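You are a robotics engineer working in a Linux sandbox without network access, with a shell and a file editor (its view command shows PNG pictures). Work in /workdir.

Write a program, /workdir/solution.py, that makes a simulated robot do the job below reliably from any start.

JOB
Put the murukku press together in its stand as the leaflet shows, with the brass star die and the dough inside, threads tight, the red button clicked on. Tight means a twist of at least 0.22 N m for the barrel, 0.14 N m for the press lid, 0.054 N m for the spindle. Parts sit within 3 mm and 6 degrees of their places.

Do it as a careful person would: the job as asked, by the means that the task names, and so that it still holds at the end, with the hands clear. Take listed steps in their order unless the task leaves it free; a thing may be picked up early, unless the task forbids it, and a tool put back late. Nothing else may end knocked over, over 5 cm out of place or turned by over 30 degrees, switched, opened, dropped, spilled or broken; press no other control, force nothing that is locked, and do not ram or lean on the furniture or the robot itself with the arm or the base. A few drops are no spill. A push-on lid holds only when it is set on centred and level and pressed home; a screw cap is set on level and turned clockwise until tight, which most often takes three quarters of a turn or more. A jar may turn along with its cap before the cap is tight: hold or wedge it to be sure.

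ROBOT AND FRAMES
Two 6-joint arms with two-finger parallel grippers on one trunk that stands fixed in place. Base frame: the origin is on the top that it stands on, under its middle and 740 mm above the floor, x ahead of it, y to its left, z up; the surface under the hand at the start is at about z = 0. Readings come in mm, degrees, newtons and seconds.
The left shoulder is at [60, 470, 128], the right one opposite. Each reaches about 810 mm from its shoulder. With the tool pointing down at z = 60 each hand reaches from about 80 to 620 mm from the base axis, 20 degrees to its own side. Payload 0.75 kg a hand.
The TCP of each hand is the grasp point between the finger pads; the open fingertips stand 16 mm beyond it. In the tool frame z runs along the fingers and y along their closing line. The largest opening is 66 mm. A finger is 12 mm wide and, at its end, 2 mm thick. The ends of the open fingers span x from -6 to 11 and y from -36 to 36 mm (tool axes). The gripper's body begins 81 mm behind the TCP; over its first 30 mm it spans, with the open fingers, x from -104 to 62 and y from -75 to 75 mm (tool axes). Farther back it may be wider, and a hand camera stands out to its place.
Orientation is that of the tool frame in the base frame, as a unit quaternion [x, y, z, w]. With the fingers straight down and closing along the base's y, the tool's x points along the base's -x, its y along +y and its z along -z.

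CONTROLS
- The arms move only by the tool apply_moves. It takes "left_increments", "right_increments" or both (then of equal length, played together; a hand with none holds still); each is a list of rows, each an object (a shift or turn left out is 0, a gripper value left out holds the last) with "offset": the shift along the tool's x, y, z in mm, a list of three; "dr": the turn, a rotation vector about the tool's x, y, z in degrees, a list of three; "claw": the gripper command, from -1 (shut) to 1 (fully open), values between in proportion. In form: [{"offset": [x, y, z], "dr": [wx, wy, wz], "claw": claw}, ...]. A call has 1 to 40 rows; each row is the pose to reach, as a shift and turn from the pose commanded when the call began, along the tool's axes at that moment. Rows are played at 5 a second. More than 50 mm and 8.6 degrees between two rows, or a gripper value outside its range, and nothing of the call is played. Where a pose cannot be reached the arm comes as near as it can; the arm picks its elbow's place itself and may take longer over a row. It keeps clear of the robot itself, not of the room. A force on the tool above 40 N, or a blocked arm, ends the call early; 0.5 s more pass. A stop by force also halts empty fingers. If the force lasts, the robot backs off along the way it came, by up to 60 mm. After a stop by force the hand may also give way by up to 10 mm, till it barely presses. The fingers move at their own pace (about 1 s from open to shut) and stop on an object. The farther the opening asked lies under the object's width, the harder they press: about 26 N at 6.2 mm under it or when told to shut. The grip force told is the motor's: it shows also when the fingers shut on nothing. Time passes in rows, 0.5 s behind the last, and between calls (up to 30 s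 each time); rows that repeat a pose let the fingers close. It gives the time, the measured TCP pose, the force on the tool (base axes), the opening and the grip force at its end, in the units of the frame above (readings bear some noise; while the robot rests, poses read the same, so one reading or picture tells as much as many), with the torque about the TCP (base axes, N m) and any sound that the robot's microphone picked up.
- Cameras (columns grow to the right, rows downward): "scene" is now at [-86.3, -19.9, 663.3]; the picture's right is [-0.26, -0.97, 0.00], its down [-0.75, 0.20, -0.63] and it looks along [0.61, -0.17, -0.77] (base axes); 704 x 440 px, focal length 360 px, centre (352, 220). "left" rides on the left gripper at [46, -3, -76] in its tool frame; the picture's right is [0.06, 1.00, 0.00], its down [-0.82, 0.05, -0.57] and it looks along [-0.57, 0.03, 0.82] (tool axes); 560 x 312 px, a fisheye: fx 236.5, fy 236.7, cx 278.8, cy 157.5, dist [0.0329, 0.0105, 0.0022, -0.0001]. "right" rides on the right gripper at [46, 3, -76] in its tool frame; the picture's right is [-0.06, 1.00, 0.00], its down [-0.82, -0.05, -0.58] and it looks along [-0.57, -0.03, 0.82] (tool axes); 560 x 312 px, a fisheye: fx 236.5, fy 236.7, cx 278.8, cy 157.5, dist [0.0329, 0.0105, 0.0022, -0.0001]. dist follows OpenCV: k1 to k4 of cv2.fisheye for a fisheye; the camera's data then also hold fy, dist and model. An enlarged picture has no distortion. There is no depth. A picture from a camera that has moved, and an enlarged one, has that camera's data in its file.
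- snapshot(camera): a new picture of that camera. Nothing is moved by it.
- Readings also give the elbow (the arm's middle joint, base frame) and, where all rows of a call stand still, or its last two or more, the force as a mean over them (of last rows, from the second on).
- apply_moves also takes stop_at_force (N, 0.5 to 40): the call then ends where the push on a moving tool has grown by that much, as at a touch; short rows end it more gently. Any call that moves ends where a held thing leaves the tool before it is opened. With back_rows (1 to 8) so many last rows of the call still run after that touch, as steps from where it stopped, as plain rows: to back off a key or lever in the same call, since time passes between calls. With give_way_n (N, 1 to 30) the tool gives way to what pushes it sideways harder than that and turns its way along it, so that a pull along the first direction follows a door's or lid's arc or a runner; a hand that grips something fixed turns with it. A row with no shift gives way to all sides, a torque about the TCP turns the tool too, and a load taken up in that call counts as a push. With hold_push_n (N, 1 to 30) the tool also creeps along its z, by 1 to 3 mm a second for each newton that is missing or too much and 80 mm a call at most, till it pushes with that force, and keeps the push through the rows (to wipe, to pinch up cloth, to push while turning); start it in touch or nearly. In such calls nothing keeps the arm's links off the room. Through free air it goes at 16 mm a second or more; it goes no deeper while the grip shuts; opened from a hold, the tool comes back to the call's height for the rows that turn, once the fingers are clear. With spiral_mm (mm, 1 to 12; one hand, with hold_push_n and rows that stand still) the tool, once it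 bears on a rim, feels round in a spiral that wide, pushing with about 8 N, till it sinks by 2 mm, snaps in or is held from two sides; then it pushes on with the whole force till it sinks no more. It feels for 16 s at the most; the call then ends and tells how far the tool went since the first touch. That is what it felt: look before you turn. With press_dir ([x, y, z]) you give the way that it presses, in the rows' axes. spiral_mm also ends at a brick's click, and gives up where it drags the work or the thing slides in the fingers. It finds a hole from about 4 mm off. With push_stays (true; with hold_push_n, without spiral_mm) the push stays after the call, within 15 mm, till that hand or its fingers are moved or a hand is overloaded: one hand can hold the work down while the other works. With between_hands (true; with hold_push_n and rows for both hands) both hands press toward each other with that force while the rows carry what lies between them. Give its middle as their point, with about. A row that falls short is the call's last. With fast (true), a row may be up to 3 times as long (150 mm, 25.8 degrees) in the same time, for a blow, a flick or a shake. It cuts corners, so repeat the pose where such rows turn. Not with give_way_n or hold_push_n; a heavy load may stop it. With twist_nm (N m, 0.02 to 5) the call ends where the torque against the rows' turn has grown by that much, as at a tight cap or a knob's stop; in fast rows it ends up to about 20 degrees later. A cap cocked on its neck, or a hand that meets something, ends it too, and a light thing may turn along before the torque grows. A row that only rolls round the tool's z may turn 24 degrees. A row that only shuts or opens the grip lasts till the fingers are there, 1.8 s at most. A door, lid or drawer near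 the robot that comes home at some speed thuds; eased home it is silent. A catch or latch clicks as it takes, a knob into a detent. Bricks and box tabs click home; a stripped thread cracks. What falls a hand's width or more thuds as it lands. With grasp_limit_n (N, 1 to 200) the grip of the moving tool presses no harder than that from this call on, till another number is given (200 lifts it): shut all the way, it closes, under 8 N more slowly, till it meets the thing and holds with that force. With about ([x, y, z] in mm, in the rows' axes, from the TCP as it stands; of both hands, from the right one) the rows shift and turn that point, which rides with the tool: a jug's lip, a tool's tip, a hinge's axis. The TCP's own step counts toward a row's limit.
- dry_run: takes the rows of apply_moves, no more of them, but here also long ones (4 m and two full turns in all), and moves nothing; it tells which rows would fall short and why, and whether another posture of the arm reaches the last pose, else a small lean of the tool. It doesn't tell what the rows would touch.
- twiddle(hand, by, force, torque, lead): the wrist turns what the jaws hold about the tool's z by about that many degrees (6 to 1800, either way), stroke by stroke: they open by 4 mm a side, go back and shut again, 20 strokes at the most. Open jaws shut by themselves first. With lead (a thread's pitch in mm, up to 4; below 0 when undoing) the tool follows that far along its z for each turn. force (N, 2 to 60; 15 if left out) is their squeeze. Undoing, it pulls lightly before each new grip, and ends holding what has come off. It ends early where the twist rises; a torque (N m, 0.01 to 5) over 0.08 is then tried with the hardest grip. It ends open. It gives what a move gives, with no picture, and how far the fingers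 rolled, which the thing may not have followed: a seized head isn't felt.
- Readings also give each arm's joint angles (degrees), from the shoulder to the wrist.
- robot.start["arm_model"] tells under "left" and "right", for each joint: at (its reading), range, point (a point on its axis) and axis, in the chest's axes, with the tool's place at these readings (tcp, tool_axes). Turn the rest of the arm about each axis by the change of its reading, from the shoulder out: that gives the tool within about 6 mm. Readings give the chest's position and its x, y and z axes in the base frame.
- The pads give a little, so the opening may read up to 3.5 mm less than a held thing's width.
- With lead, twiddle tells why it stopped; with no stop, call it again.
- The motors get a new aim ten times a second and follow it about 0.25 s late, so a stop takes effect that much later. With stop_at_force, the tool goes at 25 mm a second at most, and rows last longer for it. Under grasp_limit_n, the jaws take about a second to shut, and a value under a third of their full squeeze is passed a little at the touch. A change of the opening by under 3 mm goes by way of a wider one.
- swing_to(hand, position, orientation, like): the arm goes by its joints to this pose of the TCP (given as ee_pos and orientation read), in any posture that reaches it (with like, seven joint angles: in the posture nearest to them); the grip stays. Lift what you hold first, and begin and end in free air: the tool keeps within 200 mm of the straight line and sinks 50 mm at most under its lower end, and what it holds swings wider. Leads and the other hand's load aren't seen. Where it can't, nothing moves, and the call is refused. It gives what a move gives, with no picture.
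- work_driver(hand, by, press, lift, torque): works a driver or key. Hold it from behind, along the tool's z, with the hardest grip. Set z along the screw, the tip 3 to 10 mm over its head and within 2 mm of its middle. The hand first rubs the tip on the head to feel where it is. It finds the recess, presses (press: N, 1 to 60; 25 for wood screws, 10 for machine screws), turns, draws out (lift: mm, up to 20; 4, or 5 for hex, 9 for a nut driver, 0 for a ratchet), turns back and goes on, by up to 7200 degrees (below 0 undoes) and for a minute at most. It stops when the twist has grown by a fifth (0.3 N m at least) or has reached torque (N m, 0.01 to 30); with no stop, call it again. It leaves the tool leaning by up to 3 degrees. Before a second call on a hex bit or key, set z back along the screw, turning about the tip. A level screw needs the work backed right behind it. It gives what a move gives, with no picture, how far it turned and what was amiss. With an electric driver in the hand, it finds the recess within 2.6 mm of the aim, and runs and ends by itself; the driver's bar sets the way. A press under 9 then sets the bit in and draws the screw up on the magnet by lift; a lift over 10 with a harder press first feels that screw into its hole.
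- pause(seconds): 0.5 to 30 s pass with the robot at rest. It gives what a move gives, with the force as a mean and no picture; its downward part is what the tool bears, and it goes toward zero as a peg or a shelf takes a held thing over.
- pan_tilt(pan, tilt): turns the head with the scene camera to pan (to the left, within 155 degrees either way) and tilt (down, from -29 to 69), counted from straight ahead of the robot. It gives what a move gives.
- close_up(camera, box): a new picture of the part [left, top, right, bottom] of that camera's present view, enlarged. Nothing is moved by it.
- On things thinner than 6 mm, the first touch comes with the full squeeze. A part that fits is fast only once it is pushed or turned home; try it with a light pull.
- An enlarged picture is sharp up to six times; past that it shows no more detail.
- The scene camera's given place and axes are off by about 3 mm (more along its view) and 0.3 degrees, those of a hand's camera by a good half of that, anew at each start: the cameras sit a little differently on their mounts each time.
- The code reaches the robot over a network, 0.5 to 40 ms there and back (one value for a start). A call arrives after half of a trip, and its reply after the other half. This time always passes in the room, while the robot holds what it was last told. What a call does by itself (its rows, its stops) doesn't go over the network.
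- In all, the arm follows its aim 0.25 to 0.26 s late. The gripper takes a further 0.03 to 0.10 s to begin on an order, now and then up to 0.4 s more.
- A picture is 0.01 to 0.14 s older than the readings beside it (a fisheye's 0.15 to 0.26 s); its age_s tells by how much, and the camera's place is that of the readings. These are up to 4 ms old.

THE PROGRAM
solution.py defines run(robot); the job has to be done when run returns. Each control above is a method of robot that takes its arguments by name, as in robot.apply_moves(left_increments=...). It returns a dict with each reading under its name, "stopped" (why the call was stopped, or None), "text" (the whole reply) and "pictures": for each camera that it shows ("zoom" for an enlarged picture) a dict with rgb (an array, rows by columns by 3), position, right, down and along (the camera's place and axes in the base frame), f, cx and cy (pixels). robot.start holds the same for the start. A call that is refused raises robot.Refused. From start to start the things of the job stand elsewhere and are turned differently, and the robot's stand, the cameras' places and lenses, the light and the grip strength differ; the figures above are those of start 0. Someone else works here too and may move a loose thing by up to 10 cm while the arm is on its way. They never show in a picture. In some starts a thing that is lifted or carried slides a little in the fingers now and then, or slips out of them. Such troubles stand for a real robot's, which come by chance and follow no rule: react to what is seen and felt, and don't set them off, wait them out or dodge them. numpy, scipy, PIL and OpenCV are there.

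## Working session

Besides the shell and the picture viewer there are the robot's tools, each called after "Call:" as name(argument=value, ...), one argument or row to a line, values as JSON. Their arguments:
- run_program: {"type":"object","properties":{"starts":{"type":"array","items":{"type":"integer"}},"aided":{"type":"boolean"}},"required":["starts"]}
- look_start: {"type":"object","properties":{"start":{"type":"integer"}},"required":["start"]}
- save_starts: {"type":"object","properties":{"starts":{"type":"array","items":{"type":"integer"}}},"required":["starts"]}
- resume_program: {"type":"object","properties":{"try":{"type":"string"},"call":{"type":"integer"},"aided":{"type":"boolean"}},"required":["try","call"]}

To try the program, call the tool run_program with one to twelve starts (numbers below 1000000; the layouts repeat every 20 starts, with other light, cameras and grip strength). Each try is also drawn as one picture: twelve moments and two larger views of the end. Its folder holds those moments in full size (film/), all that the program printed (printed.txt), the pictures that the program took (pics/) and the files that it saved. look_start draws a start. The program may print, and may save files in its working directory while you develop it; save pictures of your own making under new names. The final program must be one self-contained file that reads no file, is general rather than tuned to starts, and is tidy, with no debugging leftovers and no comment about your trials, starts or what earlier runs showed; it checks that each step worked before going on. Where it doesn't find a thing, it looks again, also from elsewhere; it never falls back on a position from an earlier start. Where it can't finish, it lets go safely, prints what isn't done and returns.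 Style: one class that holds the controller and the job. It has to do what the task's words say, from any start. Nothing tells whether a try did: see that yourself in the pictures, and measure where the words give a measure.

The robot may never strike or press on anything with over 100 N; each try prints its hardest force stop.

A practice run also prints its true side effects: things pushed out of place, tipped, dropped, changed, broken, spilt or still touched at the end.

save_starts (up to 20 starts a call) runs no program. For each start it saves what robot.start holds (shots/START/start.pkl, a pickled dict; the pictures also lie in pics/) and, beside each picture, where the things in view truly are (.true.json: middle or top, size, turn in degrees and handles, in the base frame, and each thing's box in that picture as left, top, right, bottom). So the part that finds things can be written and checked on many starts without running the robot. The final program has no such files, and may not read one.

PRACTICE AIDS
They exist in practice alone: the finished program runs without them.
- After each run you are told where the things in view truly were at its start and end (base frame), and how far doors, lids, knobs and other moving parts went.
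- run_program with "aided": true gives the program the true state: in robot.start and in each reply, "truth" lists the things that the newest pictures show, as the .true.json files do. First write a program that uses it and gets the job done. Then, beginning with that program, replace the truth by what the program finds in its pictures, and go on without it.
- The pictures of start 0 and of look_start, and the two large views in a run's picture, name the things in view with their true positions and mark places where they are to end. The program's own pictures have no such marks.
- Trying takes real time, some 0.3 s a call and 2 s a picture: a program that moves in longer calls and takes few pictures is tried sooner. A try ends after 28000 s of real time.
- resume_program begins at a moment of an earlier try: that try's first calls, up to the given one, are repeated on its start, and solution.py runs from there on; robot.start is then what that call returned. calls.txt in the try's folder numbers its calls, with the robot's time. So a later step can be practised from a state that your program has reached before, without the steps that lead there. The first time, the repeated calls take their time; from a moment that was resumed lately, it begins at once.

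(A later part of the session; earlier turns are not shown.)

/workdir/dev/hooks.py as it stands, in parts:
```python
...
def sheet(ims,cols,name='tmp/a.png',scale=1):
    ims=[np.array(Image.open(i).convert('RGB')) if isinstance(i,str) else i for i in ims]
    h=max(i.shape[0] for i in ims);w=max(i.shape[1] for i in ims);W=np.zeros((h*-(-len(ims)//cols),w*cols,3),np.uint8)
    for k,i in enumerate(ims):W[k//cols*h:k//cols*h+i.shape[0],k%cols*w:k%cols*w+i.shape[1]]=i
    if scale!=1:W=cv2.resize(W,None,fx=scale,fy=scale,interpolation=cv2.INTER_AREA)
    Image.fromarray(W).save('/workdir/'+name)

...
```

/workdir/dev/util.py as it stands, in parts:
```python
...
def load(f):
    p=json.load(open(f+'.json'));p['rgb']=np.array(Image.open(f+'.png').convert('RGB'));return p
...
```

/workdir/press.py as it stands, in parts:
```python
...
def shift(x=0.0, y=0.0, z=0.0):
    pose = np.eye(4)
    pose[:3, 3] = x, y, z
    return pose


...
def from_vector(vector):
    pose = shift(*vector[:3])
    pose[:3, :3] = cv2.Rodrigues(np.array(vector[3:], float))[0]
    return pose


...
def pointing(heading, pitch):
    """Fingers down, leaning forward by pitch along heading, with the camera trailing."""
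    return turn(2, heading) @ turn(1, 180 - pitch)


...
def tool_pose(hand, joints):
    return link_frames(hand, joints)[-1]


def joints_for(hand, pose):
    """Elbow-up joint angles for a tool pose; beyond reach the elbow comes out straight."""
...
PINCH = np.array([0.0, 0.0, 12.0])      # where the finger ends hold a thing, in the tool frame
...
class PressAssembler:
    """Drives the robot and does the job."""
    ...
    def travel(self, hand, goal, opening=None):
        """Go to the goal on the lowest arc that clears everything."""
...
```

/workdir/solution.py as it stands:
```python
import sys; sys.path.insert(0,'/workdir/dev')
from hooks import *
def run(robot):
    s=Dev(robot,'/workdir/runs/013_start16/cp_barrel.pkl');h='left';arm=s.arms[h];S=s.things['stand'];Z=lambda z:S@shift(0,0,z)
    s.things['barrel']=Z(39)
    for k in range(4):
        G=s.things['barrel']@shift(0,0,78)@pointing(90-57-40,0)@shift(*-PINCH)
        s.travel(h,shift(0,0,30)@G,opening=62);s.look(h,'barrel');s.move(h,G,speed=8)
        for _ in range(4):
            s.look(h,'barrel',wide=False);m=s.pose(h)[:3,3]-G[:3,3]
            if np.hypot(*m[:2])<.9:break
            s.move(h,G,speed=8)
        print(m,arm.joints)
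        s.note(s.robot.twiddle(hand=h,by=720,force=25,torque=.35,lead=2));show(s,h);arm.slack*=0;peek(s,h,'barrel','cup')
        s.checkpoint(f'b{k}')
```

Call:
resume_program(
  try="013_start16",
  call=102,
  aided=true,
)

```text
start 16: the program ran to its end; ended at 247 s after 51 calls; force stops 0; side effects: none; picture: runs/014_start16/film.png
truly, at the start (base frame, mm): die cup middle [212.0, 379.0, 24.0], turned -91.0 degrees; star die middle [375.0, 280.0, 26.0], turned -90.0 degrees; dough roll middle [274.0, -389.0, 42.0], turned 28.0 degrees; piston middle [441.0, -292.0, 28.0], turned 86.0 degrees; press crank middle [360.0, -300.0, 36.0], turned -89.0 degrees; barrel middle [169.0, 159.0, 60.0], turned 30.0 degrees; press lid middle [149.0, 60.0, 26.0], turned -27.0 degrees; spindle middle [365.0, -220.0, 59.0], turned -90.0 degrees; end button middle [495.0, -110.0, 20.0], turned 27.0 degrees; iron stand middle [345.0, 30.0, 26.0], turned -90.0 degrees; press board middle [410.0, 30.0, 19.0], turned -90.0 degrees; ribbon die middle [375.0, 200.0, 26.0], turned -90.0 degrees; leaflet middle [578.0, 230.0, 145.0], turned -90.0 degrees; sev die middle [375.0, 360.0, 26.0], turned -90.0 degrees
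truly, at the end (base frame, mm): die cup middle [345.0, 30.0, 42.0], turned -150.0 degrees; star die middle [344.0, 34.0, 50.0], turned -115.0 degrees; dough roll middle [274.0, -389.0, 42.0], turned 28.0 degrees; piston middle [441.0, -292.0, 28.0], turned 86.0 degrees; press crank middle [360.0, -300.0, 36.0], turned -89.0 degrees; barrel middle [227.0, 43.0, 43.0], turned -97.0 degrees; press lid middle [149.0, 60.0, 26.0], turned -27.0 degrees; spindle middle [365.0, -220.0, 59.0], turned -90.0 degrees; end button middle [495.0, -110.0, 20.0], turned 27.0 degrees; iron stand middle [345.0, 30.0, 26.0], turned -90.0 degrees; press board middle [410.0, 30.0, 19.0], turned -90.0 degrees; ribbon die middle [375.0, 200.0, 26.0], turned -90.0 degrees; leaflet middle [578.0, 230.0, 145.0], turned -90.0 degrees; sev die middle [375.0, 360.0, 26.0], turned -90.0 degrees
```

```bash
cd /workdir && cut -c1-230 runs/014_start16/log.txt; python - <<'EOF'
import sys;sys.path.insert(0,'/workdir/dev')
from hooks import *
import glob
f=sorted(glob.glob('runs/014_start16/pics/*left.png'));print(f)
sheet(f[:6],3,scale=.9)
EOF
```

```text
  look#1 l barrel dH [-1.1 -1.1 -0.3] 0.4d barrel:0.36/1102 rest 0.82 [345.0 30.0 51.0] tilt 0.0,0.0 yaw -90 T[227.0, 43.0] z[7.0, 79.0] y-97 t99
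  look#2 l barrel dH [ 0.2 -0.3  1.4] 0.3d barrel:0.27/813 rest 0.89 [345.0 30.0 51.0] tilt 0.0,0.0 yaw -90 T[227.0, 43.0] z[7.0, 79.0] y-97 t99
  look#3 l barrel dH [ 0.1 -0.8 -0.7] 0.4d barrel:0.30/806 rest 0.93 [345.0 30.0 51.0] tilt 0.0,0.0 yaw -90 T[227.0, 43.0] z[7.0, 79.0] y-97 t99
  look#4 l barrel dH [ 1.   0.7 -3.9] 0.4d barrel:0.32/790 rest 0.88 [345.0 30.0 51.0] tilt 0.0,0.0 yaw -90 T[227.0, 43.0] z[7.0, 79.0] y-97 t99
[ 0.1  0.6 -5.7] [ 56.2  36.9  52.    0.7  94.  -43.4]
   > 207.3 F [-1.5, 2.5, -4.6] M [-0.07, 0.0, -0.08] w 0.1 [345.6 30.7 125.8] tilt 0.1,-0.7 yaw -97 [] ['fingers rolled: 0.0', 'strokes: 0', 'stopped: the jaws are shut, and hold nothing']
   TRUE [('barrel', 'T[227.0, 43.0] z[7.0, 79.0] y-97 t99'), ('cup', 'T[345.0, 30.0] z[30.0, 54.0] y-150 t0')]
CHECKPOINT b0 call 115 t=208.3
  look#5 l barrel dH [-1.2 -0.2  2.7] 0.4d barrel:0.37/1073 rest 0.82 [345.0 30.0 51.0] tilt 0.0,0.0 yaw -90 T[227.0, 43.0] z[7.0, 79.0] y-97 t99
  look#6 l barrel dH [-0.6 -0.3  0.2] 0.2d barrel:0.28/817 rest 0.81 [345.0 30.0 51.0] tilt 0.0,0.0 yaw -90 T[227.0, 43.0] z[7.0, 79.0] y-97 t99
  look#7 l barrel dH [-0.3 -0.8 -0.7] 0.2d barrel:0.28/808 rest 0.90 [345.0 30.0 51.0] tilt 0.0,0.0 yaw -90 T[227.0, 43.0] z[7.0, 79.0] y-97 t99
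[-0.5 -0.  -2.3] [ 55.8  36.4  52.8   1.3  93.  -43.6]
   > 219.2 F [-6.6, 9.3, -2.5] M [-0.01, -0.03, 0.05] w 0.0 [344.1 31.6 123.1] tilt 0.7,-0.7 yaw -97 [] ['fingers rolled: 0.0', 'strokes: 0', 'stopped: the jaws are shut, and hold nothing']
   TRUE [('barrel', 'T[227.0, 43.0] z[7.0, 79.0] y-97 t99'), ('cup', 'T[345.0, 30.0] z[30.0, 54.0] y-150 t0')]
CHECKPOINT b1 call 126 t=220.3
  look#8 l barrel dH [ 0.5 -0.2  0.2] 0.1d barrel:0.35/1080 rest 0.84 [345.0 30.0 51.0] tilt 0.0,0.0 yaw -90 T[227.0, 43.0] z[7.0, 79.0] y-97 t99
  look#9 l barrel dH [-0.  -0.1  0.6] 0.1d barrel:0.27/808 rest 0.90 [345.0 30.0 51.0] tilt 0.0,0.0 yaw -90 T[227.0, 43.0] z[7.0, 79.0] y-97 t99
  look#10 l barrel dH [-0.2  0.2 -1.5] 0.3d barrel:0.28/821 rest 0.86 [345.0 30.0 51.0] tilt 0.0,0.0 yaw -90 T[227.0, 43.0] z[7.0, 79.0] y-97 t99
  look#11 l barrel dH [ 0.9 -0.7 -0.8] 0.2d barrel:0.30/822 rest 0.88 [345.0 30.0 51.0] tilt 0.0,0.0 yaw -90 T[227.0, 43.0] z[7.0, 79.0] y-97 t99
  look#12 l barrel dH [ 0.4 -0.2 -0.1] 0.2d barrel:0.29/807 rest 0.81 [345.0 30.0 51.0] tilt 0.0,0.0 yaw -90 T[227.0, 43.0] z[7.0, 79.0] y-97 t99
[-1.5  0.8 -0.2] [ 56.1  36.1  52.5   1.2  93.2 -43.2]
   > 234.8 F [7.9, -11.8, 2.6] M [0.09, -0.04, 0.05] w 0.0 [345.6 29.3 130.4] tilt -0.3,0.6 yaw -97 [] ['fingers rolled: 0.0', 'strokes: 0', 'stopped: the jaws are shut, and hold nothing']
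   TRUE [('barrel', 'T[227.0, 43.0] z[7.0, 79.0] y-97 t99'), ('cup', 'T[345.0, 30.0] z[30.0, 54.0] y-150 t0')]
CHECKPOINT b2 call 142 t=235.8
  look#13 l barrel dH [-0.9 -0.2  1.3] 0.2d barrel:0.35/1086 rest 0.83 [345.0 30.0 51.0] tilt 0.0,0.0 yaw -90 T[227.0, 43.0] z[7.0, 79.0] y-97 t99
  look#14 l barrel dH [ 0.5 -1.  -0.9] 0.2d barrel:0.29/830 rest 0.87 [345.0 30.0 51.0] tilt 0.0,0.0 yaw -90 T[227.0, 43.0] z[7.0, 79.0] y-97 t99
  look#15 l barrel dH [ 0.3 -0.5 -0.5] 0.2d barrel:0.29/827 rest 0.89 [345.0 30.0 51.0] tilt 0.0,0.0 yaw -90 T[227.0, 43.0] z[7.0, 79.0] y-97 t99
[0.1 0.4 1.5] [ 55.9  35.7  53.3   1.1  93.  -43.5]
   > 246.3 F [2.7, -2.8, 2.6] M [0.08, 0.01, -0.05] w 0.0 [344.8 30.5 129.7] tilt 0.1,-0.1 yaw -97 [] ['fingers rolled: 0.0', 'strokes: 0', 'stopped: the jaws are shut, and hold nothing']
   TRUE [('barrel', 'T[227.0, 43.0] z[7.0, 79.0] y-97 t99'), ('cup', 'T[345.0, 30.0] z[30.0, 54.0] y-150 t0')]
CHECKPOINT b3 call 153 t=247.4
['runs/014_start16/pics/125_left.png', 'runs/014_start16/pics/136_left.png', 'runs/014_start16/pics/139_left.png', 'runs/014_start16/pics/148_left.png', 'runs/014_start16/pics/151_left.png', 'runs/014_start16/pics/165_left.png', 'runs/014_start16/pics/168_left.png', 'runs/014_start16/pics/176_left.png']
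```

View /workdir/tmp/a.png

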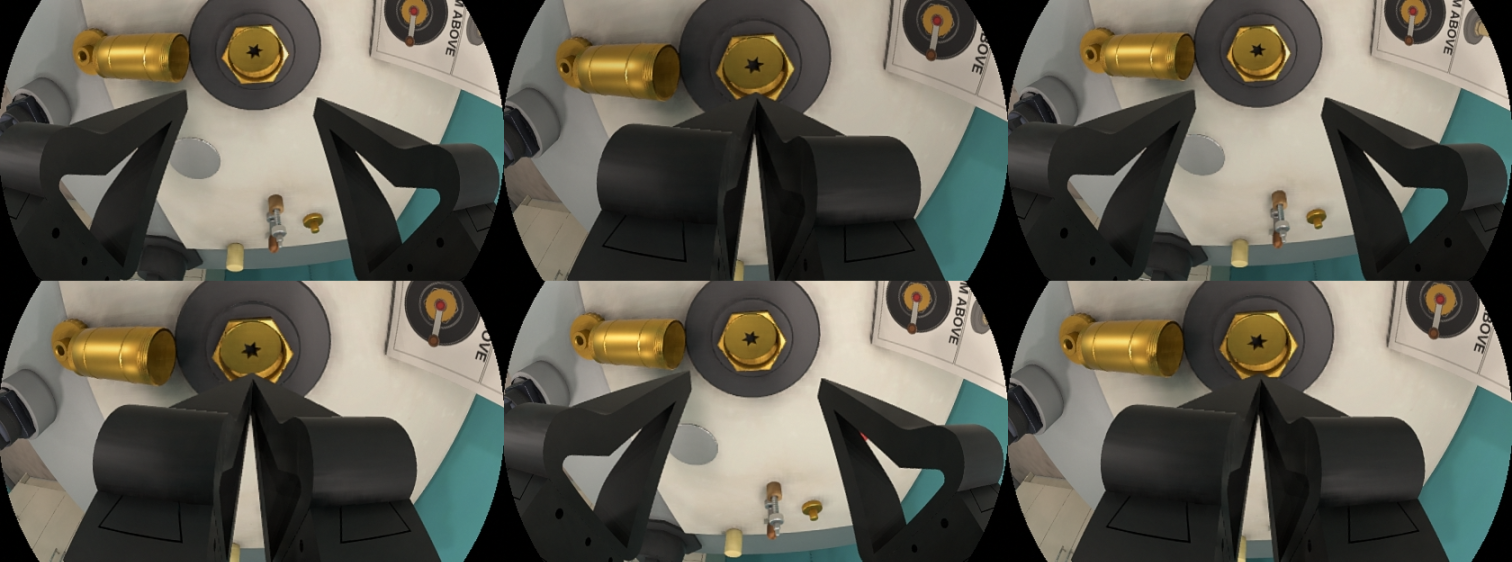

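```bash
cd /workdir && head -24 runs/014_start16/replies.txt | grep -v "^right\|chest"; ls runs/014_start16/film; tail -n +99 runs/014_start16/calls.txt | head -8; python - <<'EOF'
import sys;sys.path.insert(0,'/workdir/dev')
from hooks import *
import glob
f=sorted(glob.glob('runs/014_start16/film/*'))
g=sorted(glob.glob('runs/013_start16/film/*'))
sheet([np.array(Image.open(x).convert('RGB'))[60:330,120:480] for x in g[-3:]+f[:3]],3,scale=1.3)
EOF
```

```text
103 apply_moves {'left_increments': 23} time: 195.6
left_ee_pos: [342.2, 35.7, 173.9]
left_orientation: [0.768, 0.64, -0.008, -0.019]
left_wrist_force: [7.6, -11.5, 2.9]
left_torque: [0.07, 0.0, -0.08]
left_gripper_width: 61.7
left_grip_force: 0.1
left_joint angles: [56.6, 37.0, 0.0, 45.1, 1.0, 100.0, -43.6]
left_elbow: [184.8, 281.3, 332.2]
left joints allow a turn about the tool's z of: [130.0, -210.0]
head pan, tilt: [2.2, 65.8]
106 apply_moves {'left_increments': 5} time: 198.9
left_ee_pos: [347.8, 38.9, 143.7]
left_orientation: [0.762, 0.647, -0.01, -0.021]
00_0s.png
01_22s.png
02_34s.png
03_72s.png
04_82s.png
05_100s.png
06_113s.png
07_134s.png
08_188s.png
09_219s.png
10_231s.png
11_247s.png
99 187.9 s twiddle
100 187.9 s snapshot
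101 188.4 s close_up
102 190.4 s pause
103 195.6 s apply_moves
104 195.6 s snapshot
105 196.3 s close_up
106 198.9 s apply_moves
```

View /workdir/tmp/a.png

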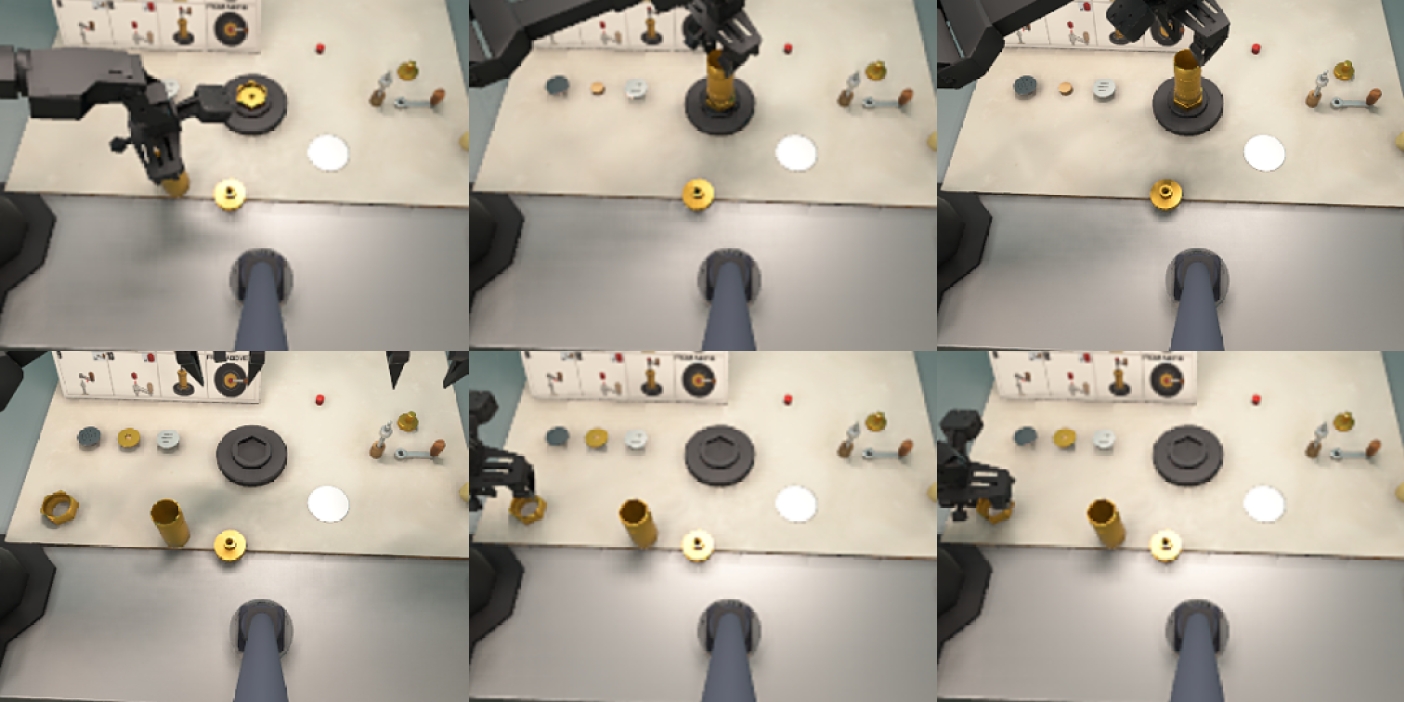

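```bash
cd /workdir && python - <<'EOF'
import sys;sys.path.insert(0,'/workdir/dev')
from hooks import *
d,n=pickle.load(open('runs/013_start16/cp_barrel.pkl','rb'))
s=PressAssembler.__new__(PressAssembler);s.__dict__.update(d)
h='left';S=s.things['stand'];s.things['barrel']=S@shift(0,0,39)
class R:
    def apply_moves(self,**k):
        a=s.arms[h];C=tool_pose(h,a.joints)
        for r in k['left_increments'][::2]:P=C@from_vector(np.r_[r['offset'],np.radians(r['dr'])]);print(P[:3,3],joints_for(h,P),r.get('claw'))
        raise SystemExit
s.robot=R();print(s.arms[h].joints,s.arms[h].slack)
G=s.things['barrel']@shift(0,0,78)@pointing(90-57-40,0)@shift(*-PINCH)
s.travel(h,shift(0,0,30)@G,opening=62)
EOF
python - <<'EOF'
import sys;sys.path.insert(0,'/workdir/dev')
from hooks import *
import glob
f=sorted(glob.glob('runs/014_start16/film/*'))
sheet([np.array(Image.open(x).convert('RGB'))[0:270,120:480] for x in f[7:10]],3,scale=1.3)
EOF
```

```text
[  56.8   36.3   45.3    0.1   99.8 -174.8] [0. 0. 0. 0. 0. 0.]
[343.9  36.1 197.3] [  56.8   38.7   37.5    0.1  105.8 -174.9] 0.8787878787878789
[346.1  37.4 197.3] [  56.5   38.9   37.1    0.1  106.  -162.1] None
[346.   37.1 197.3] [  56.4   39.    36.8    0.3  106.2 -149.5] None
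[346.3  37.1 197.3] [  56.4   39.2   36.5    0.3  106.4 -137. ] None
[346.6  37.2 197.3] [  56.4   39.3   36.2    0.4  106.6 -124.5] None
[346.8  37.2 197.4] [  56.3   39.5   35.9    0.4  106.9 -111.9] None
[347.1  37.2 197.4] [ 56.3  39.7  35.6   0.5 107.1 -99.4] None
[347.3  37.2 197.4] [ 56.2  39.8  35.4   0.6 107.2 -86.9] None
[347.6  37.3 197.4] [ 56.2  40.   35.    0.6 107.5 -74.3] None
[347.8  37.3 197.4] [ 56.1  40.2  34.7   0.6 107.7 -61.8] None
[348.1  37.3 197.4] [ 56.1  40.3  34.4   0.7 107.9 -49.3] None
[347.   39.1 184.1] [ 56.1  37.1  42.9   0.7 101.8 -43. ] None
```

View /workdir/tmp/a.png

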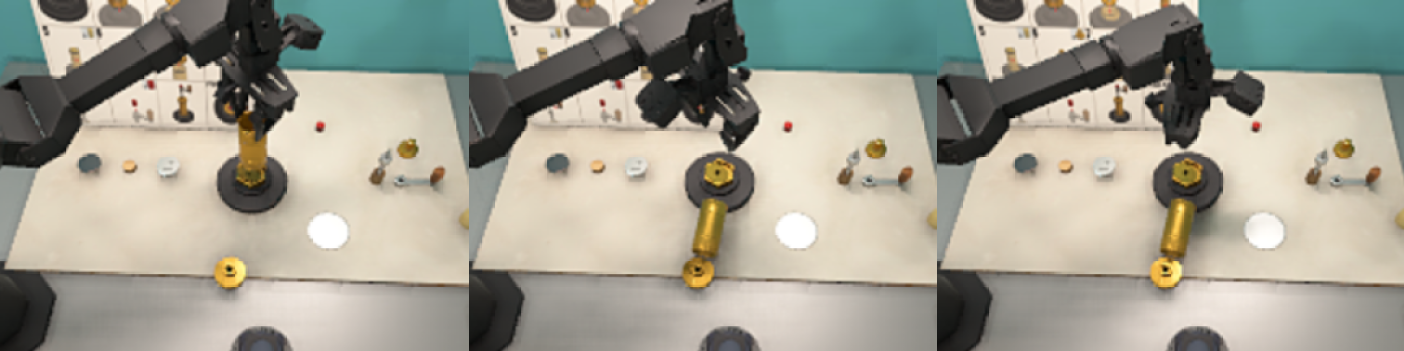

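```bash
cd /workdir; ls; wc -l press.py dev/*.py solution.py
```

```text
__pycache__
dev
pics
press.py
runs
shots
solution.py
start0
tmp
  872 press.py
  101 dev/hooks.py
   42 dev/kin.py
   12 dev/plot.py
    7 dev/sh.py
   17 dev/shapes.py
   26 dev/util.py
  211 dev/vis.py
   15 solution.py
 1303 total
```

```bash
cd /workdir; sed -n 1,420p press.py
```

```text
"""Assemble the murukku press: model-based vision, closed-loop placing, checked steps.

Lengths are in mm, poses are 4 x 4 matrices in the base frame. A part's own frame has its
origin in the middle of its foot and z along its axis.
"""
from functools import lru_cache
from types import SimpleNamespace

import cv2
import numpy as np
from scipy.linalg import block_diag
from scipy.spatial import ConvexHull
from scipy.spatial.transform import Rotation

# ---------------------------------------------------------------- poses

UP = np.array([0.0, 0.0, 1.0])


def shift(x=0.0, y=0.0, z=0.0):
    pose = np.eye(4)
    pose[:3, 3] = x, y, z
    return pose


def turn(axis, degrees):
    c, s = np.cos(np.radians(degrees)), np.sin(np.radians(degrees))
    i, j = (axis + 1) % 3, (axis + 2) % 3
    pose = np.eye(4)
    pose[i, i], pose[i, j], pose[j, i], pose[j, j] = c, -s, s, c
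    return pose


def inv(pose):
    out = np.eye(4)
    out[:3, :3] = pose[:3, :3].T
    out[:3, 3] = -pose[:3, :3].T @ pose[:3, 3]
    return out


def carry(pose, points):
    return points @ pose[:3, :3].T + pose[:3, 3]


def to_vector(pose):
    return np.r_[pose[:3, 3], cv2.Rodrigues(np.ascontiguousarray(pose[:3, :3]))[0].ravel()]


def from_vector(vector):
    pose = shift(*vector[:3])
    pose[:3, :3] = cv2.Rodrigues(np.array(vector[3:], float))[0]
    return pose


def between(a, b, share):
    return a @ from_vector(to_vector(inv(a) @ b) * share)


def apart(a, b):
    """Distance (mm) and angle (degrees) between two poses."""
    step = to_vector(inv(a) @ b)
    return np.linalg.norm(step[:3]), np.degrees(np.linalg.norm(step[3:]))


def yaw_of(pose):
    return np.degrees(np.arctan2(pose[1, 0] - pose[0, 1], pose[0, 0] + pose[1, 1]))


def tilt_of(pose):
    return np.degrees(np.arccos(np.clip(pose[2, 2], -1, 1)))


def wrap(degrees, period=360.0):
    return (degrees + period / 2) % period - period / 2


def pointing(heading, pitch):
    """Fingers down, leaning forward by pitch along heading, with the camera trailing."""
    return turn(2, heading) @ turn(1, 180 - pitch)


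# ---------------------------------------------------------------- the arms

SIDE = {"left": -1, "right": 1}
JOINT_LOW = np.array([-170, -100, 24, -150, 14, -168.0])
JOINT_HIGH = np.array([170, 66, 172, 150, 122, 168.0])
STICTION = np.array([0.26, 0.7, 0.35, 0.13, 0.12, 0.25])   # degrees of aim that friction swallows
LASTING = np.array([0.9, 0.9, 1.0, 2.5, 2.5, 3.0, 6, 6, 6])          # how far the joints (degrees) and the
PASSING = np.array([0.15, 0.15, 0.2, 0.4, 0.4, 0.4, 0.8, 0.8, 0.8])  # shoulder (mm) lie off their readings
LEVER = np.array([9.0, 9.0, 7.0, 3.0, 3.5, 0.6])           # mm at the fingers for a degree


def shoulder(hand):
    return np.array([60.0, -470.0 * SIDE[hand], 128.0])


def link_frames(hand, joints):
    """The frames of the six joints and, last, of the tool."""
    side, frames = SIDE[hand], [shift(*shoulder(hand))]
    links = (((0, 0, 0), 2, side), ((0, 0, 0), 1, 1), ((59.55, 0, 300), 1, 1),
             ((0, 0, 200), 2, side), ((0, 0, 100), 1, 1), ((0, 0, 199.75), 2, side))
    for (offset, axis, sense), angle in zip(links, joints):
        frames.append(frames[-1] @ shift(*offset) @ turn(axis, sense * angle))
    return frames[1:]


def tool_pose(hand, joints):
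    return link_frames(hand, joints)[-1]


def joints_for(hand, pose):
    """Elbow-up joint angles for a tool pose; beyond reach the elbow comes out straight."""
    side, upper, fore = SIDE[hand], np.hypot(59.55, 300), 300.0
    crook = np.arctan2(59.55, 300)
    x, y, z = pose[:3, 3] - 199.75 * pose[:3, 2] - shoulder(hand)
    bend = np.arccos(np.clip((x * x + y * y + z * z - upper ** 2 - fore ** 2) / (2 * upper * fore), -1, 1))
    lift = np.arctan2(np.hypot(x, y), z) - np.arctan2(fore * np.sin(bend), upper + fore * np.cos(bend)) - crook
    waist = np.arctan2(y, x)
    wrist = (turn(2, np.degrees(waist)) @ turn(1, np.degrees(lift + bend + crook)))[:3, :3].T @ pose[:3, :3]
    return np.degrees([side * waist, lift, bend + crook, side * np.arctan2(wrist[1, 2], wrist[0, 2]),
                       np.arccos(np.clip(wrist[2, 2], -1, 1)), side * np.arctan2(wrist[2, 1], -wrist[2, 0])])


# ---------------------------------------------------------------- shapes

def cone(radius, z0, z1, top=None, x=0.0, hole=False):
    top = radius if top is None else top
    rim = np.exp(2j * np.pi * np.arange(20) / 20)
    corners = [(x + r * c.real, r * c.imag, z) for r, z in ((radius, z0), (top, z1)) for c in rim]
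    return SimpleNamespace(planes=None, rims=((radius, z0), (top, z1)), x=x, hole=hole, corners=np.array(corners))


def hull(corners, hole=False):
    corners = np.array(corners, float)
    solid = ConvexHull(corners)
    creases = [corners[np.delete(face, k)] for i, face in enumerate(solid.simplices)
               for k, j in enumerate(solid.neighbors[i])
               if j > i and solid.equations[i, :3] @ solid.equations[j, :3] < 0.97]
    return SimpleNamespace(planes=np.unique(solid.equations.round(4), axis=0), creases=creases,
                           hole=hole, corners=corners)


def hexagon(flats, z0, z1, top=None, hole=False):
    rim = np.exp(1j * np.radians(30 + 60 * np.arange(6))) / np.sqrt(3)
    return hull([(c.real, c.imag, z) for width, z in ((flats, z0), (top or flats, z1)) for c in width * rim], hole)


def box(xs, ys, zs):
    return hull([(x, y, z) for x in xs for y in ys for z in zs])


@lru_cache(maxsize=128)
def fingers(opening):
    corners = ((-1.5, 0, 16.7), (8.4, 0, 16.7), (-1.5, 1.7, 16.7), (8.4, 1.7, 16.7), (-24, 6.3, -45), (21, 6.3, -45),
               (-18, 30, -45), (22, 32, -42), (26, 6, -62), (26, 34, -62), (-24, 6, -81), (-24, 34, -81),
               (20, 6, -81), (20, 34, -81))
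    return [hull([(x, side * (y + opening / 2), z) for x, y, z in corners]) for side in (1, -1)]


def finger_outline(opening):
    """The straight edges of the fingers that their own camera sees against the background."""
    lines = (((8.0, 0, 16.85), (-1.0, 0, 16.85)), ((-2.5, 0.24, 14.4), (-24.04, 6.28, -45)),
             ((8.8, 2.45, 15.0), (14.9, 16.8, -16.3)))
    creases = [(np.array(line) + [0, opening / 2, 0]) * [1, side, 1] for line in lines for side in (1, -1)]
    return [SimpleNamespace(planes=np.array([[0, 0, 0, 1e3]]), creases=creases, hole=False,
                            corners=np.vstack(creases))]


PALM = [box((-22, 20), (-75, 75), (-115, -81)), box((36, 62), (-12, 12), (-96, -72)),
        box((-106, -20), (-25, 25), (-145, -83)), box((-28, 28), (-30, 30), (-225, -111))]
FOREARM = box((-32, 32), (-36, 36), (-200, 125))
DIE = [cone(23.5, 0, 3)]
SHAPES = {
    "board": [box((-200, 330), (-440, 440), (-12, 0))],
    "leaflet": [hull([(x, y, z) for y in (-210, 210) for x, z in ((-96, 0), (96, 0), (96, 265), (85, 265))])],
    "mat": [cone(40, 0, 2)],
    "holder": [cone(12.5, 0, 25), cone(6.5, 0, 25, hole=True)],
    "stand": [cone(70, 0, 15), cone(70, 15, 18, 67), cone(39, 18, 26), cone(39, 26, 28, 37),
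              hexagon(55, 18, 28, hole=True)],
    "sev die": DIE,
    "ribbon die": DIE,
    "cup": [hexagon(54, 0, 22.8), hexagon(54, 22.8, 24, 51.6), cone(24.4, 22.8, 24, 25.6, hole=True),
            cone(24.4, 13, 22.8, hole=True), cone(18.4, 0, 13, hole=True)],
    "star die": DIE,
    "barrel": [cone(24, 0.5, 94.3), cone(24, 94.3, 95, 23.3), cone(22, 0, 95, hole=True)],
    "dough": [cone(19, 2.5, 57.5)],
    "piston": [cone(20.5, 0.5, 10), cone(20.5, 10, 11, 19.5), cone(8, 11, 30.7), cone(8, 30.7, 32, 6.7)],
    "lid": [cone(28.4, 0.5, 14, 28.1), cone(11, 14, 28), cone(5.5, 26.3, 28, 7, hole=True), cone(5.5, 9, 26.3, hole=True)],
    "spindle": [cone(5, 0, 60), cone(11.1, 60, 70.8), cone(11.1, 70.8, 71.8, 10.1), hexagon(9, 71.8, 82.5),
                cone(3, 82.5, 93), cone(3, 93, 94, 2)],
    "crank": [cone(11, 0.3, 10.2), box((10, 70), (-6, 6), (3, 7)), cone(5, 9, 19.5, 9.9, x=64), cone(9.9, 19.5, 32, 11.5, x=64),
              cone(11.5, 32, 40.5, 10.6, x=64), cone(10.6, 40.5, 47, 7, x=64), hexagon(9.6, 0, 10.2, hole=True)],
    "button": [cone(9, 0, 12.8), cone(9, 12.8, 16, 6)],
}


def inside(shape, points, grow=0.0):
    filled = np.zeros(points.shape[:-1], bool)
    for solid in shape:
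        margin = -grow if solid.hole else grow
        if solid.planes is not None:
            hit = (points @ solid.planes[:, :3].T + solid.planes[:, 3]).max(-1) < margin
        else:
            (r0, z0), (r1, z1) = solid.rims
            z = points[..., 2]
            radius = r0 + (r1 - r0) * np.clip((z - z0) / (z1 - z0), 0, 1)
            ends = abs(margin) if solid.hole else max(margin, 0.0)
            hit = (z > z0 - ends) & (z < z1 + ends) & (np.hypot(points[..., 0] - solid.x, points[..., 1]) < radius + margin)
        filled = filled & ~hit if solid.hole else filled | hit
    return filled


def corners_of(shape):
    return np.vstack([solid.corners for solid in shape if not solid.hole])


def edge_points(shape, eye, step):
    """Points, with their directions, on the creases of a shape and on its limbs as seen from eye."""
    points, directions, done = [np.zeros((0, 3))], [np.zeros((0, 3))], set()

    def add_line(a, b):
        length = np.linalg.norm(b - a)
        count = int(length / step)
        points.append(a + np.outer((np.arange(count) + 0.5) / max(count, 1), b - a))
        directions.append(np.tile((b - a) / length, (count, 1)))

    for solid in shape:
        if solid.planes is not None:
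            for a, b in solid.creases:
                add_line(a, b)
            continue
        for radius, z in solid.rims:
            if (radius, z, solid.x) not in done:
                done.add((radius, z, solid.x))
                count = max(12, int(2 * np.pi * radius / step))
                rim = np.exp(2j * np.pi * np.arange(count) / count)
                points.append(np.c_[solid.x + radius * rim.real, radius * rim.imag, np.full(count, z)])
                directions.append(np.c_[-rim.imag, rim.real, np.zeros(count)])
        (r0, z0), (r1, z1) = solid.rims
        toward = complex(eye[0] - solid.x, eye[1])
        cosine = (r0 + (r1 - r0) * (eye[2] - z0) / (z1 - z0)) / (abs(toward) + 1e-9)
        if not solid.hole and abs(cosine) < 1:
            for c in np.exp(1j * (np.angle(toward) + np.array([1, -1]) * np.arccos(cosine))):
                add_line(*[np.array([solid.x + r * c.real, r * c.imag, z]) for r, z in solid.rims])
    return np.vstack(points), np.vstack(directions)


def hidden(points, eye, shape, pose, grow):
    """Which points a shape hides from the eye."""
    local = carry(inv(pose), points)
    sight = carry(inv(pose), eye) - local
    length = np.linalg.norm(sight, axis=1)
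    sight = sight / length[:, None] + 1e-12
    corners, pad = corners_of(shape), max(grow, 0.0)
    a, b = (corners.min(0) - pad - local) / sight, (corners.max(0) + pad - local) / sight
    enter, leave = np.maximum(np.minimum(a, b).max(1), 0.5), np.minimum(np.maximum(a, b).min(1), length)
    crossing = np.flatnonzero(leave > enter)
    out = np.zeros(len(points), bool)
    if len(crossing):
        along = enter[crossing, None] + np.outer((leave - enter)[crossing], np.linspace(0, 1, 32) ** 1.4)
        out[crossing] = inside(shape, local[crossing, None] + along[..., None] * sight[crossing, None], grow).any(1)
    return out


def skin(shape, step):
    """Points all over the outside of a shape, for clearance checks."""
    solids = [solid for solid in shape if not solid.hole]
    return np.vstack([edge_points(solids, np.array(eye), step)[0] for eye in ((1e4, 0, 0), (0, 1e4, 0))])


WRAPS = {name: hull(corners_of(shape)) for name, shape in SHAPES.items()}
SKINS = {name: skin(shape, 30.0 if name in ("board", "leaflet") else 7.0) for name, shape in SHAPES.items()}


# ---------------------------------------------------------------- pictures

def camera_pose(picture):
    u, _, v = np.linalg.svd(np.c_[picture["right"], picture["down"], picture["along"]])
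    pose = shift(*picture["position"])
    pose[:3, :3] = u @ v
    return pose


def project(picture, camera, points):
    camera = camera.astype(points.dtype)
    local = (points - camera[:3, 3]) @ camera[:3, :3]
    if picture.get("dist") is None:
        plane = local[..., :2] / np.maximum(local[..., 2:], 1e-3)
    else:
        off_axis = np.maximum(np.hypot(local[..., 0], local[..., 1]), 1e-9)
        angle = np.arctan2(off_axis, local[..., 2])
        bent = angle * np.polyval(np.array([*picture["dist"][::-1], 1], points.dtype), angle ** 2)
        plane = local[..., :2] * (bent / off_axis)[..., None]
    return plane * [picture["f"], picture.get("fy") or picture["f"]] + [picture["cx"] - 0.5, picture["cy"] - 0.5]


def sight_lines(picture, camera, pixels):
    plane = (np.asarray(pixels, float) - [picture["cx"] - 0.5, picture["cy"] - 0.5]) / picture["f"]
    bent = np.maximum(np.linalg.norm(plane, axis=-1, keepdims=True), 1e-9)
    if picture.get("dist") is None:
        angle = np.arctan(bent)
    else:
        angle = bent
        for _ in range(8):
            angle = bent / np.polyval([*picture["dist"][::-1], 1.0], angle ** 2)
    return np.concatenate([plane * np.sin(angle) / bent, np.cos(angle)], -1) @ camera[:3, :3].T


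def at_height(picture, camera, pixels, z):
    lines = sight_lines(picture, camera, pixels)
    return camera[:3, 3] + lines * (z - camera[2, 3]) / np.minimum(lines[..., 2:], -1e-3)


def in_view(picture, pixels):
    height, width = picture["rgb"].shape[:2]
    seen = (pixels > 3).all(-1) & (pixels[..., 0] < width - 4) & (pixels[..., 1] < height - 4)
    if picture.get("dist") is not None:
        seen &= np.linalg.norm(pixels - [picture["cx"], picture["cy"]], axis=-1) < 1.12 * picture["f"]
    return seen


def visible_edges(picture, camera, shape, pose, screens=(), spacing=4.0):
    """The edge points of a shape that a picture should show; screens are (shape, pose, margin)."""
    eye = camera[:3, 3]
    step = np.clip(spacing * np.linalg.norm(eye - pose[:3, 3]) / picture["f"], 0.6, 10.0)
    points, directions = edge_points(shape, carry(inv(pose), eye), step)
    points, directions = carry(pose, points), directions @ pose[:3, :3].T
    keep = in_view(picture, project(picture, camera, points))
    for screen in [(shape, pose, -0.15), *screens]:
        points, directions = points[keep], directions[keep]
        keep = ~hidden(points, eye, *screen) if len(points) else np.zeros(0, bool)
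    return points[keep], directions[keep]


def smooth(picture):
    if "smooth" not in picture:
        picture["smooth"] = cv2.GaussianBlur(16 * np.sqrt(picture["rgb"].astype(np.float32) + 8), (0, 0), 0.7)
    return picture["smooth"]


def edge_normals(picture, camera, points, directions):
    pixels = project(picture, camera, points)
    along = project(picture, camera, points + 0.1 * directions) - pixels
    along /= np.linalg.norm(along, axis=1, keepdims=True) + 1e-12
    return pixels, np.c_[-along[:, 1], along[:, 0]]


def nearest_edges(picture, pixels, normals, reach):
    """Offset along each normal to the likeliest edge within reach pixels, and that edge's strength."""
    steps = np.arange(-np.ceil(reach) - 2, np.ceil(reach) + 3)
    profile = 0
    for side in (-1.5, 0.0, 1.5):
        grid = ((pixels + side * normals[:, ::-1] * [1, -1])[:, None] + steps[:, None] * normals[:, None]).astype(np.float32)
        profile = profile + cv2.remap(smooth(picture), grid, None, cv2.INTER_LINEAR, borderMode=cv2.BORDER_REPLICATE) / 3
    slope = np.linalg.norm(profile[:, 2:] - profile[:, :-2], axis=2) / 2
    before, here, after, steps = slope[:, :-2], slope[:, 1:-1], slope[:, 2:], steps[2:-2]
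    merit = np.sqrt(np.minimum(here, 40)) * np.exp(-0.5 * (steps / (0.7 * reach)) ** 2)
    merit *= (here > before) & (here >= after) & (here > 2.0)
    best = np.arange(len(pixels)), merit.argmax(1)
    offset = steps[best[1]] + 0.5 * (before - after)[best] / np.minimum((before - 2 * here + after)[best], -1e-6)
    found = merit[best] > 0
    return offset * found, here[best] * found


def edge_support(picture, pixels, normals, spread):
    """How well the picture bears out edges of these normals, give or take spread pixels (0 to 1 each)."""
    shrink = max(1.0, spread / 3)
    key = "support", round(spread)
    if key not in picture:
        small = cv2.resize(smooth(picture), None, fx=1 / shrink, fy=1 / shrink, interpolation=cv2.INTER_AREA)
        dx, dy = cv2.Sobel(small, -1, 1, 0, scale=1 / 8), cv2.Sobel(small, -1, 0, 1, scale=1 / 8)
        xx, xy, yy = (dx * dx).sum(2), (dx * dy).sum(2), (dy * dy).sum(2)
        power = [np.sqrt(np.abs(xx * c.real ** 2 + 2 * xy * c.real * c.imag + yy * c.imag ** 2))
                 for c in np.exp(1j * np.pi * np.arange(8) / 8).tolist()]
        maps = []
        for k in range(8):
            clear = np.maximum(power[k] - 1.2 * power[k - 4], 0)
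            clear = clear / (clear + 5)
            maps.append(cv2.GaussianBlur(cv2.dilate(clear, np.ones((3, 3), np.uint8)) if spread > 2 else clear, (0, 0), 0.8))
        picture[key] = np.array(maps), shrink
    maps, shrink = picture[key]
    sector = np.round(np.arctan2(normals[..., 1], normals[..., 0]) * 8 / np.pi).astype(int) % 8
    at = ((pixels + 0.5) / shrink).astype(int)
    return maps[sector, np.clip(at[..., 1], 0, maps.shape[1] - 1), np.clip(at[..., 0], 0, maps.shape[2] - 1)]


def leeway(mm, degrees):
    """Root of a pose's covariance, from standard deviations along and about its axes."""
    return np.diag(np.r_[np.broadcast_to(mm, 3), np.radians(np.broadcast_to(degrees, 3))] + 1e-6)


def unknown(pose, mm=0.0, degrees=0.0):
    """A pose to be fitted, with how far it may be off along and about its own axes."""
    return SimpleNamespace(pose=pose.copy(), prior=pose.copy(), spread=leeway(mm, degrees), doubt=None)


def surprise(link):
    """How far a fitted pose lies from its prior, in standard deviations."""
    return np.linalg.solve(link.spread, to_vector(inv(link.prior) @ link.pose))


def product(chain):
    pose = np.eye(4)
    for link in chain:
        pose = pose @ getattr(link, "pose", link)
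    return pose


def fit_edges(pictures, eye, bodies, screens, reaches):
    """Fit the unknown links in the chains of the eye and the bodies to the edges in the pictures.

    bodies maps names to (shape, chain), screens lists (shape, chain, margin) that only hide things,
    reaches gives the search width in mm for each round. Returns for each body the share of its
    edge points that were met and their number.
    """
    chains = [eye] + [chain for _, chain in bodies.values()]
    links = list({id(link): link for chain in chains for link in chain if hasattr(link, "pose")}.values())
    column = {id(link): 6 * k for k, link in enumerate(links)}
    spread = block_diag(*[link.spread for link in links])
    samples, tally = {}, {}
```

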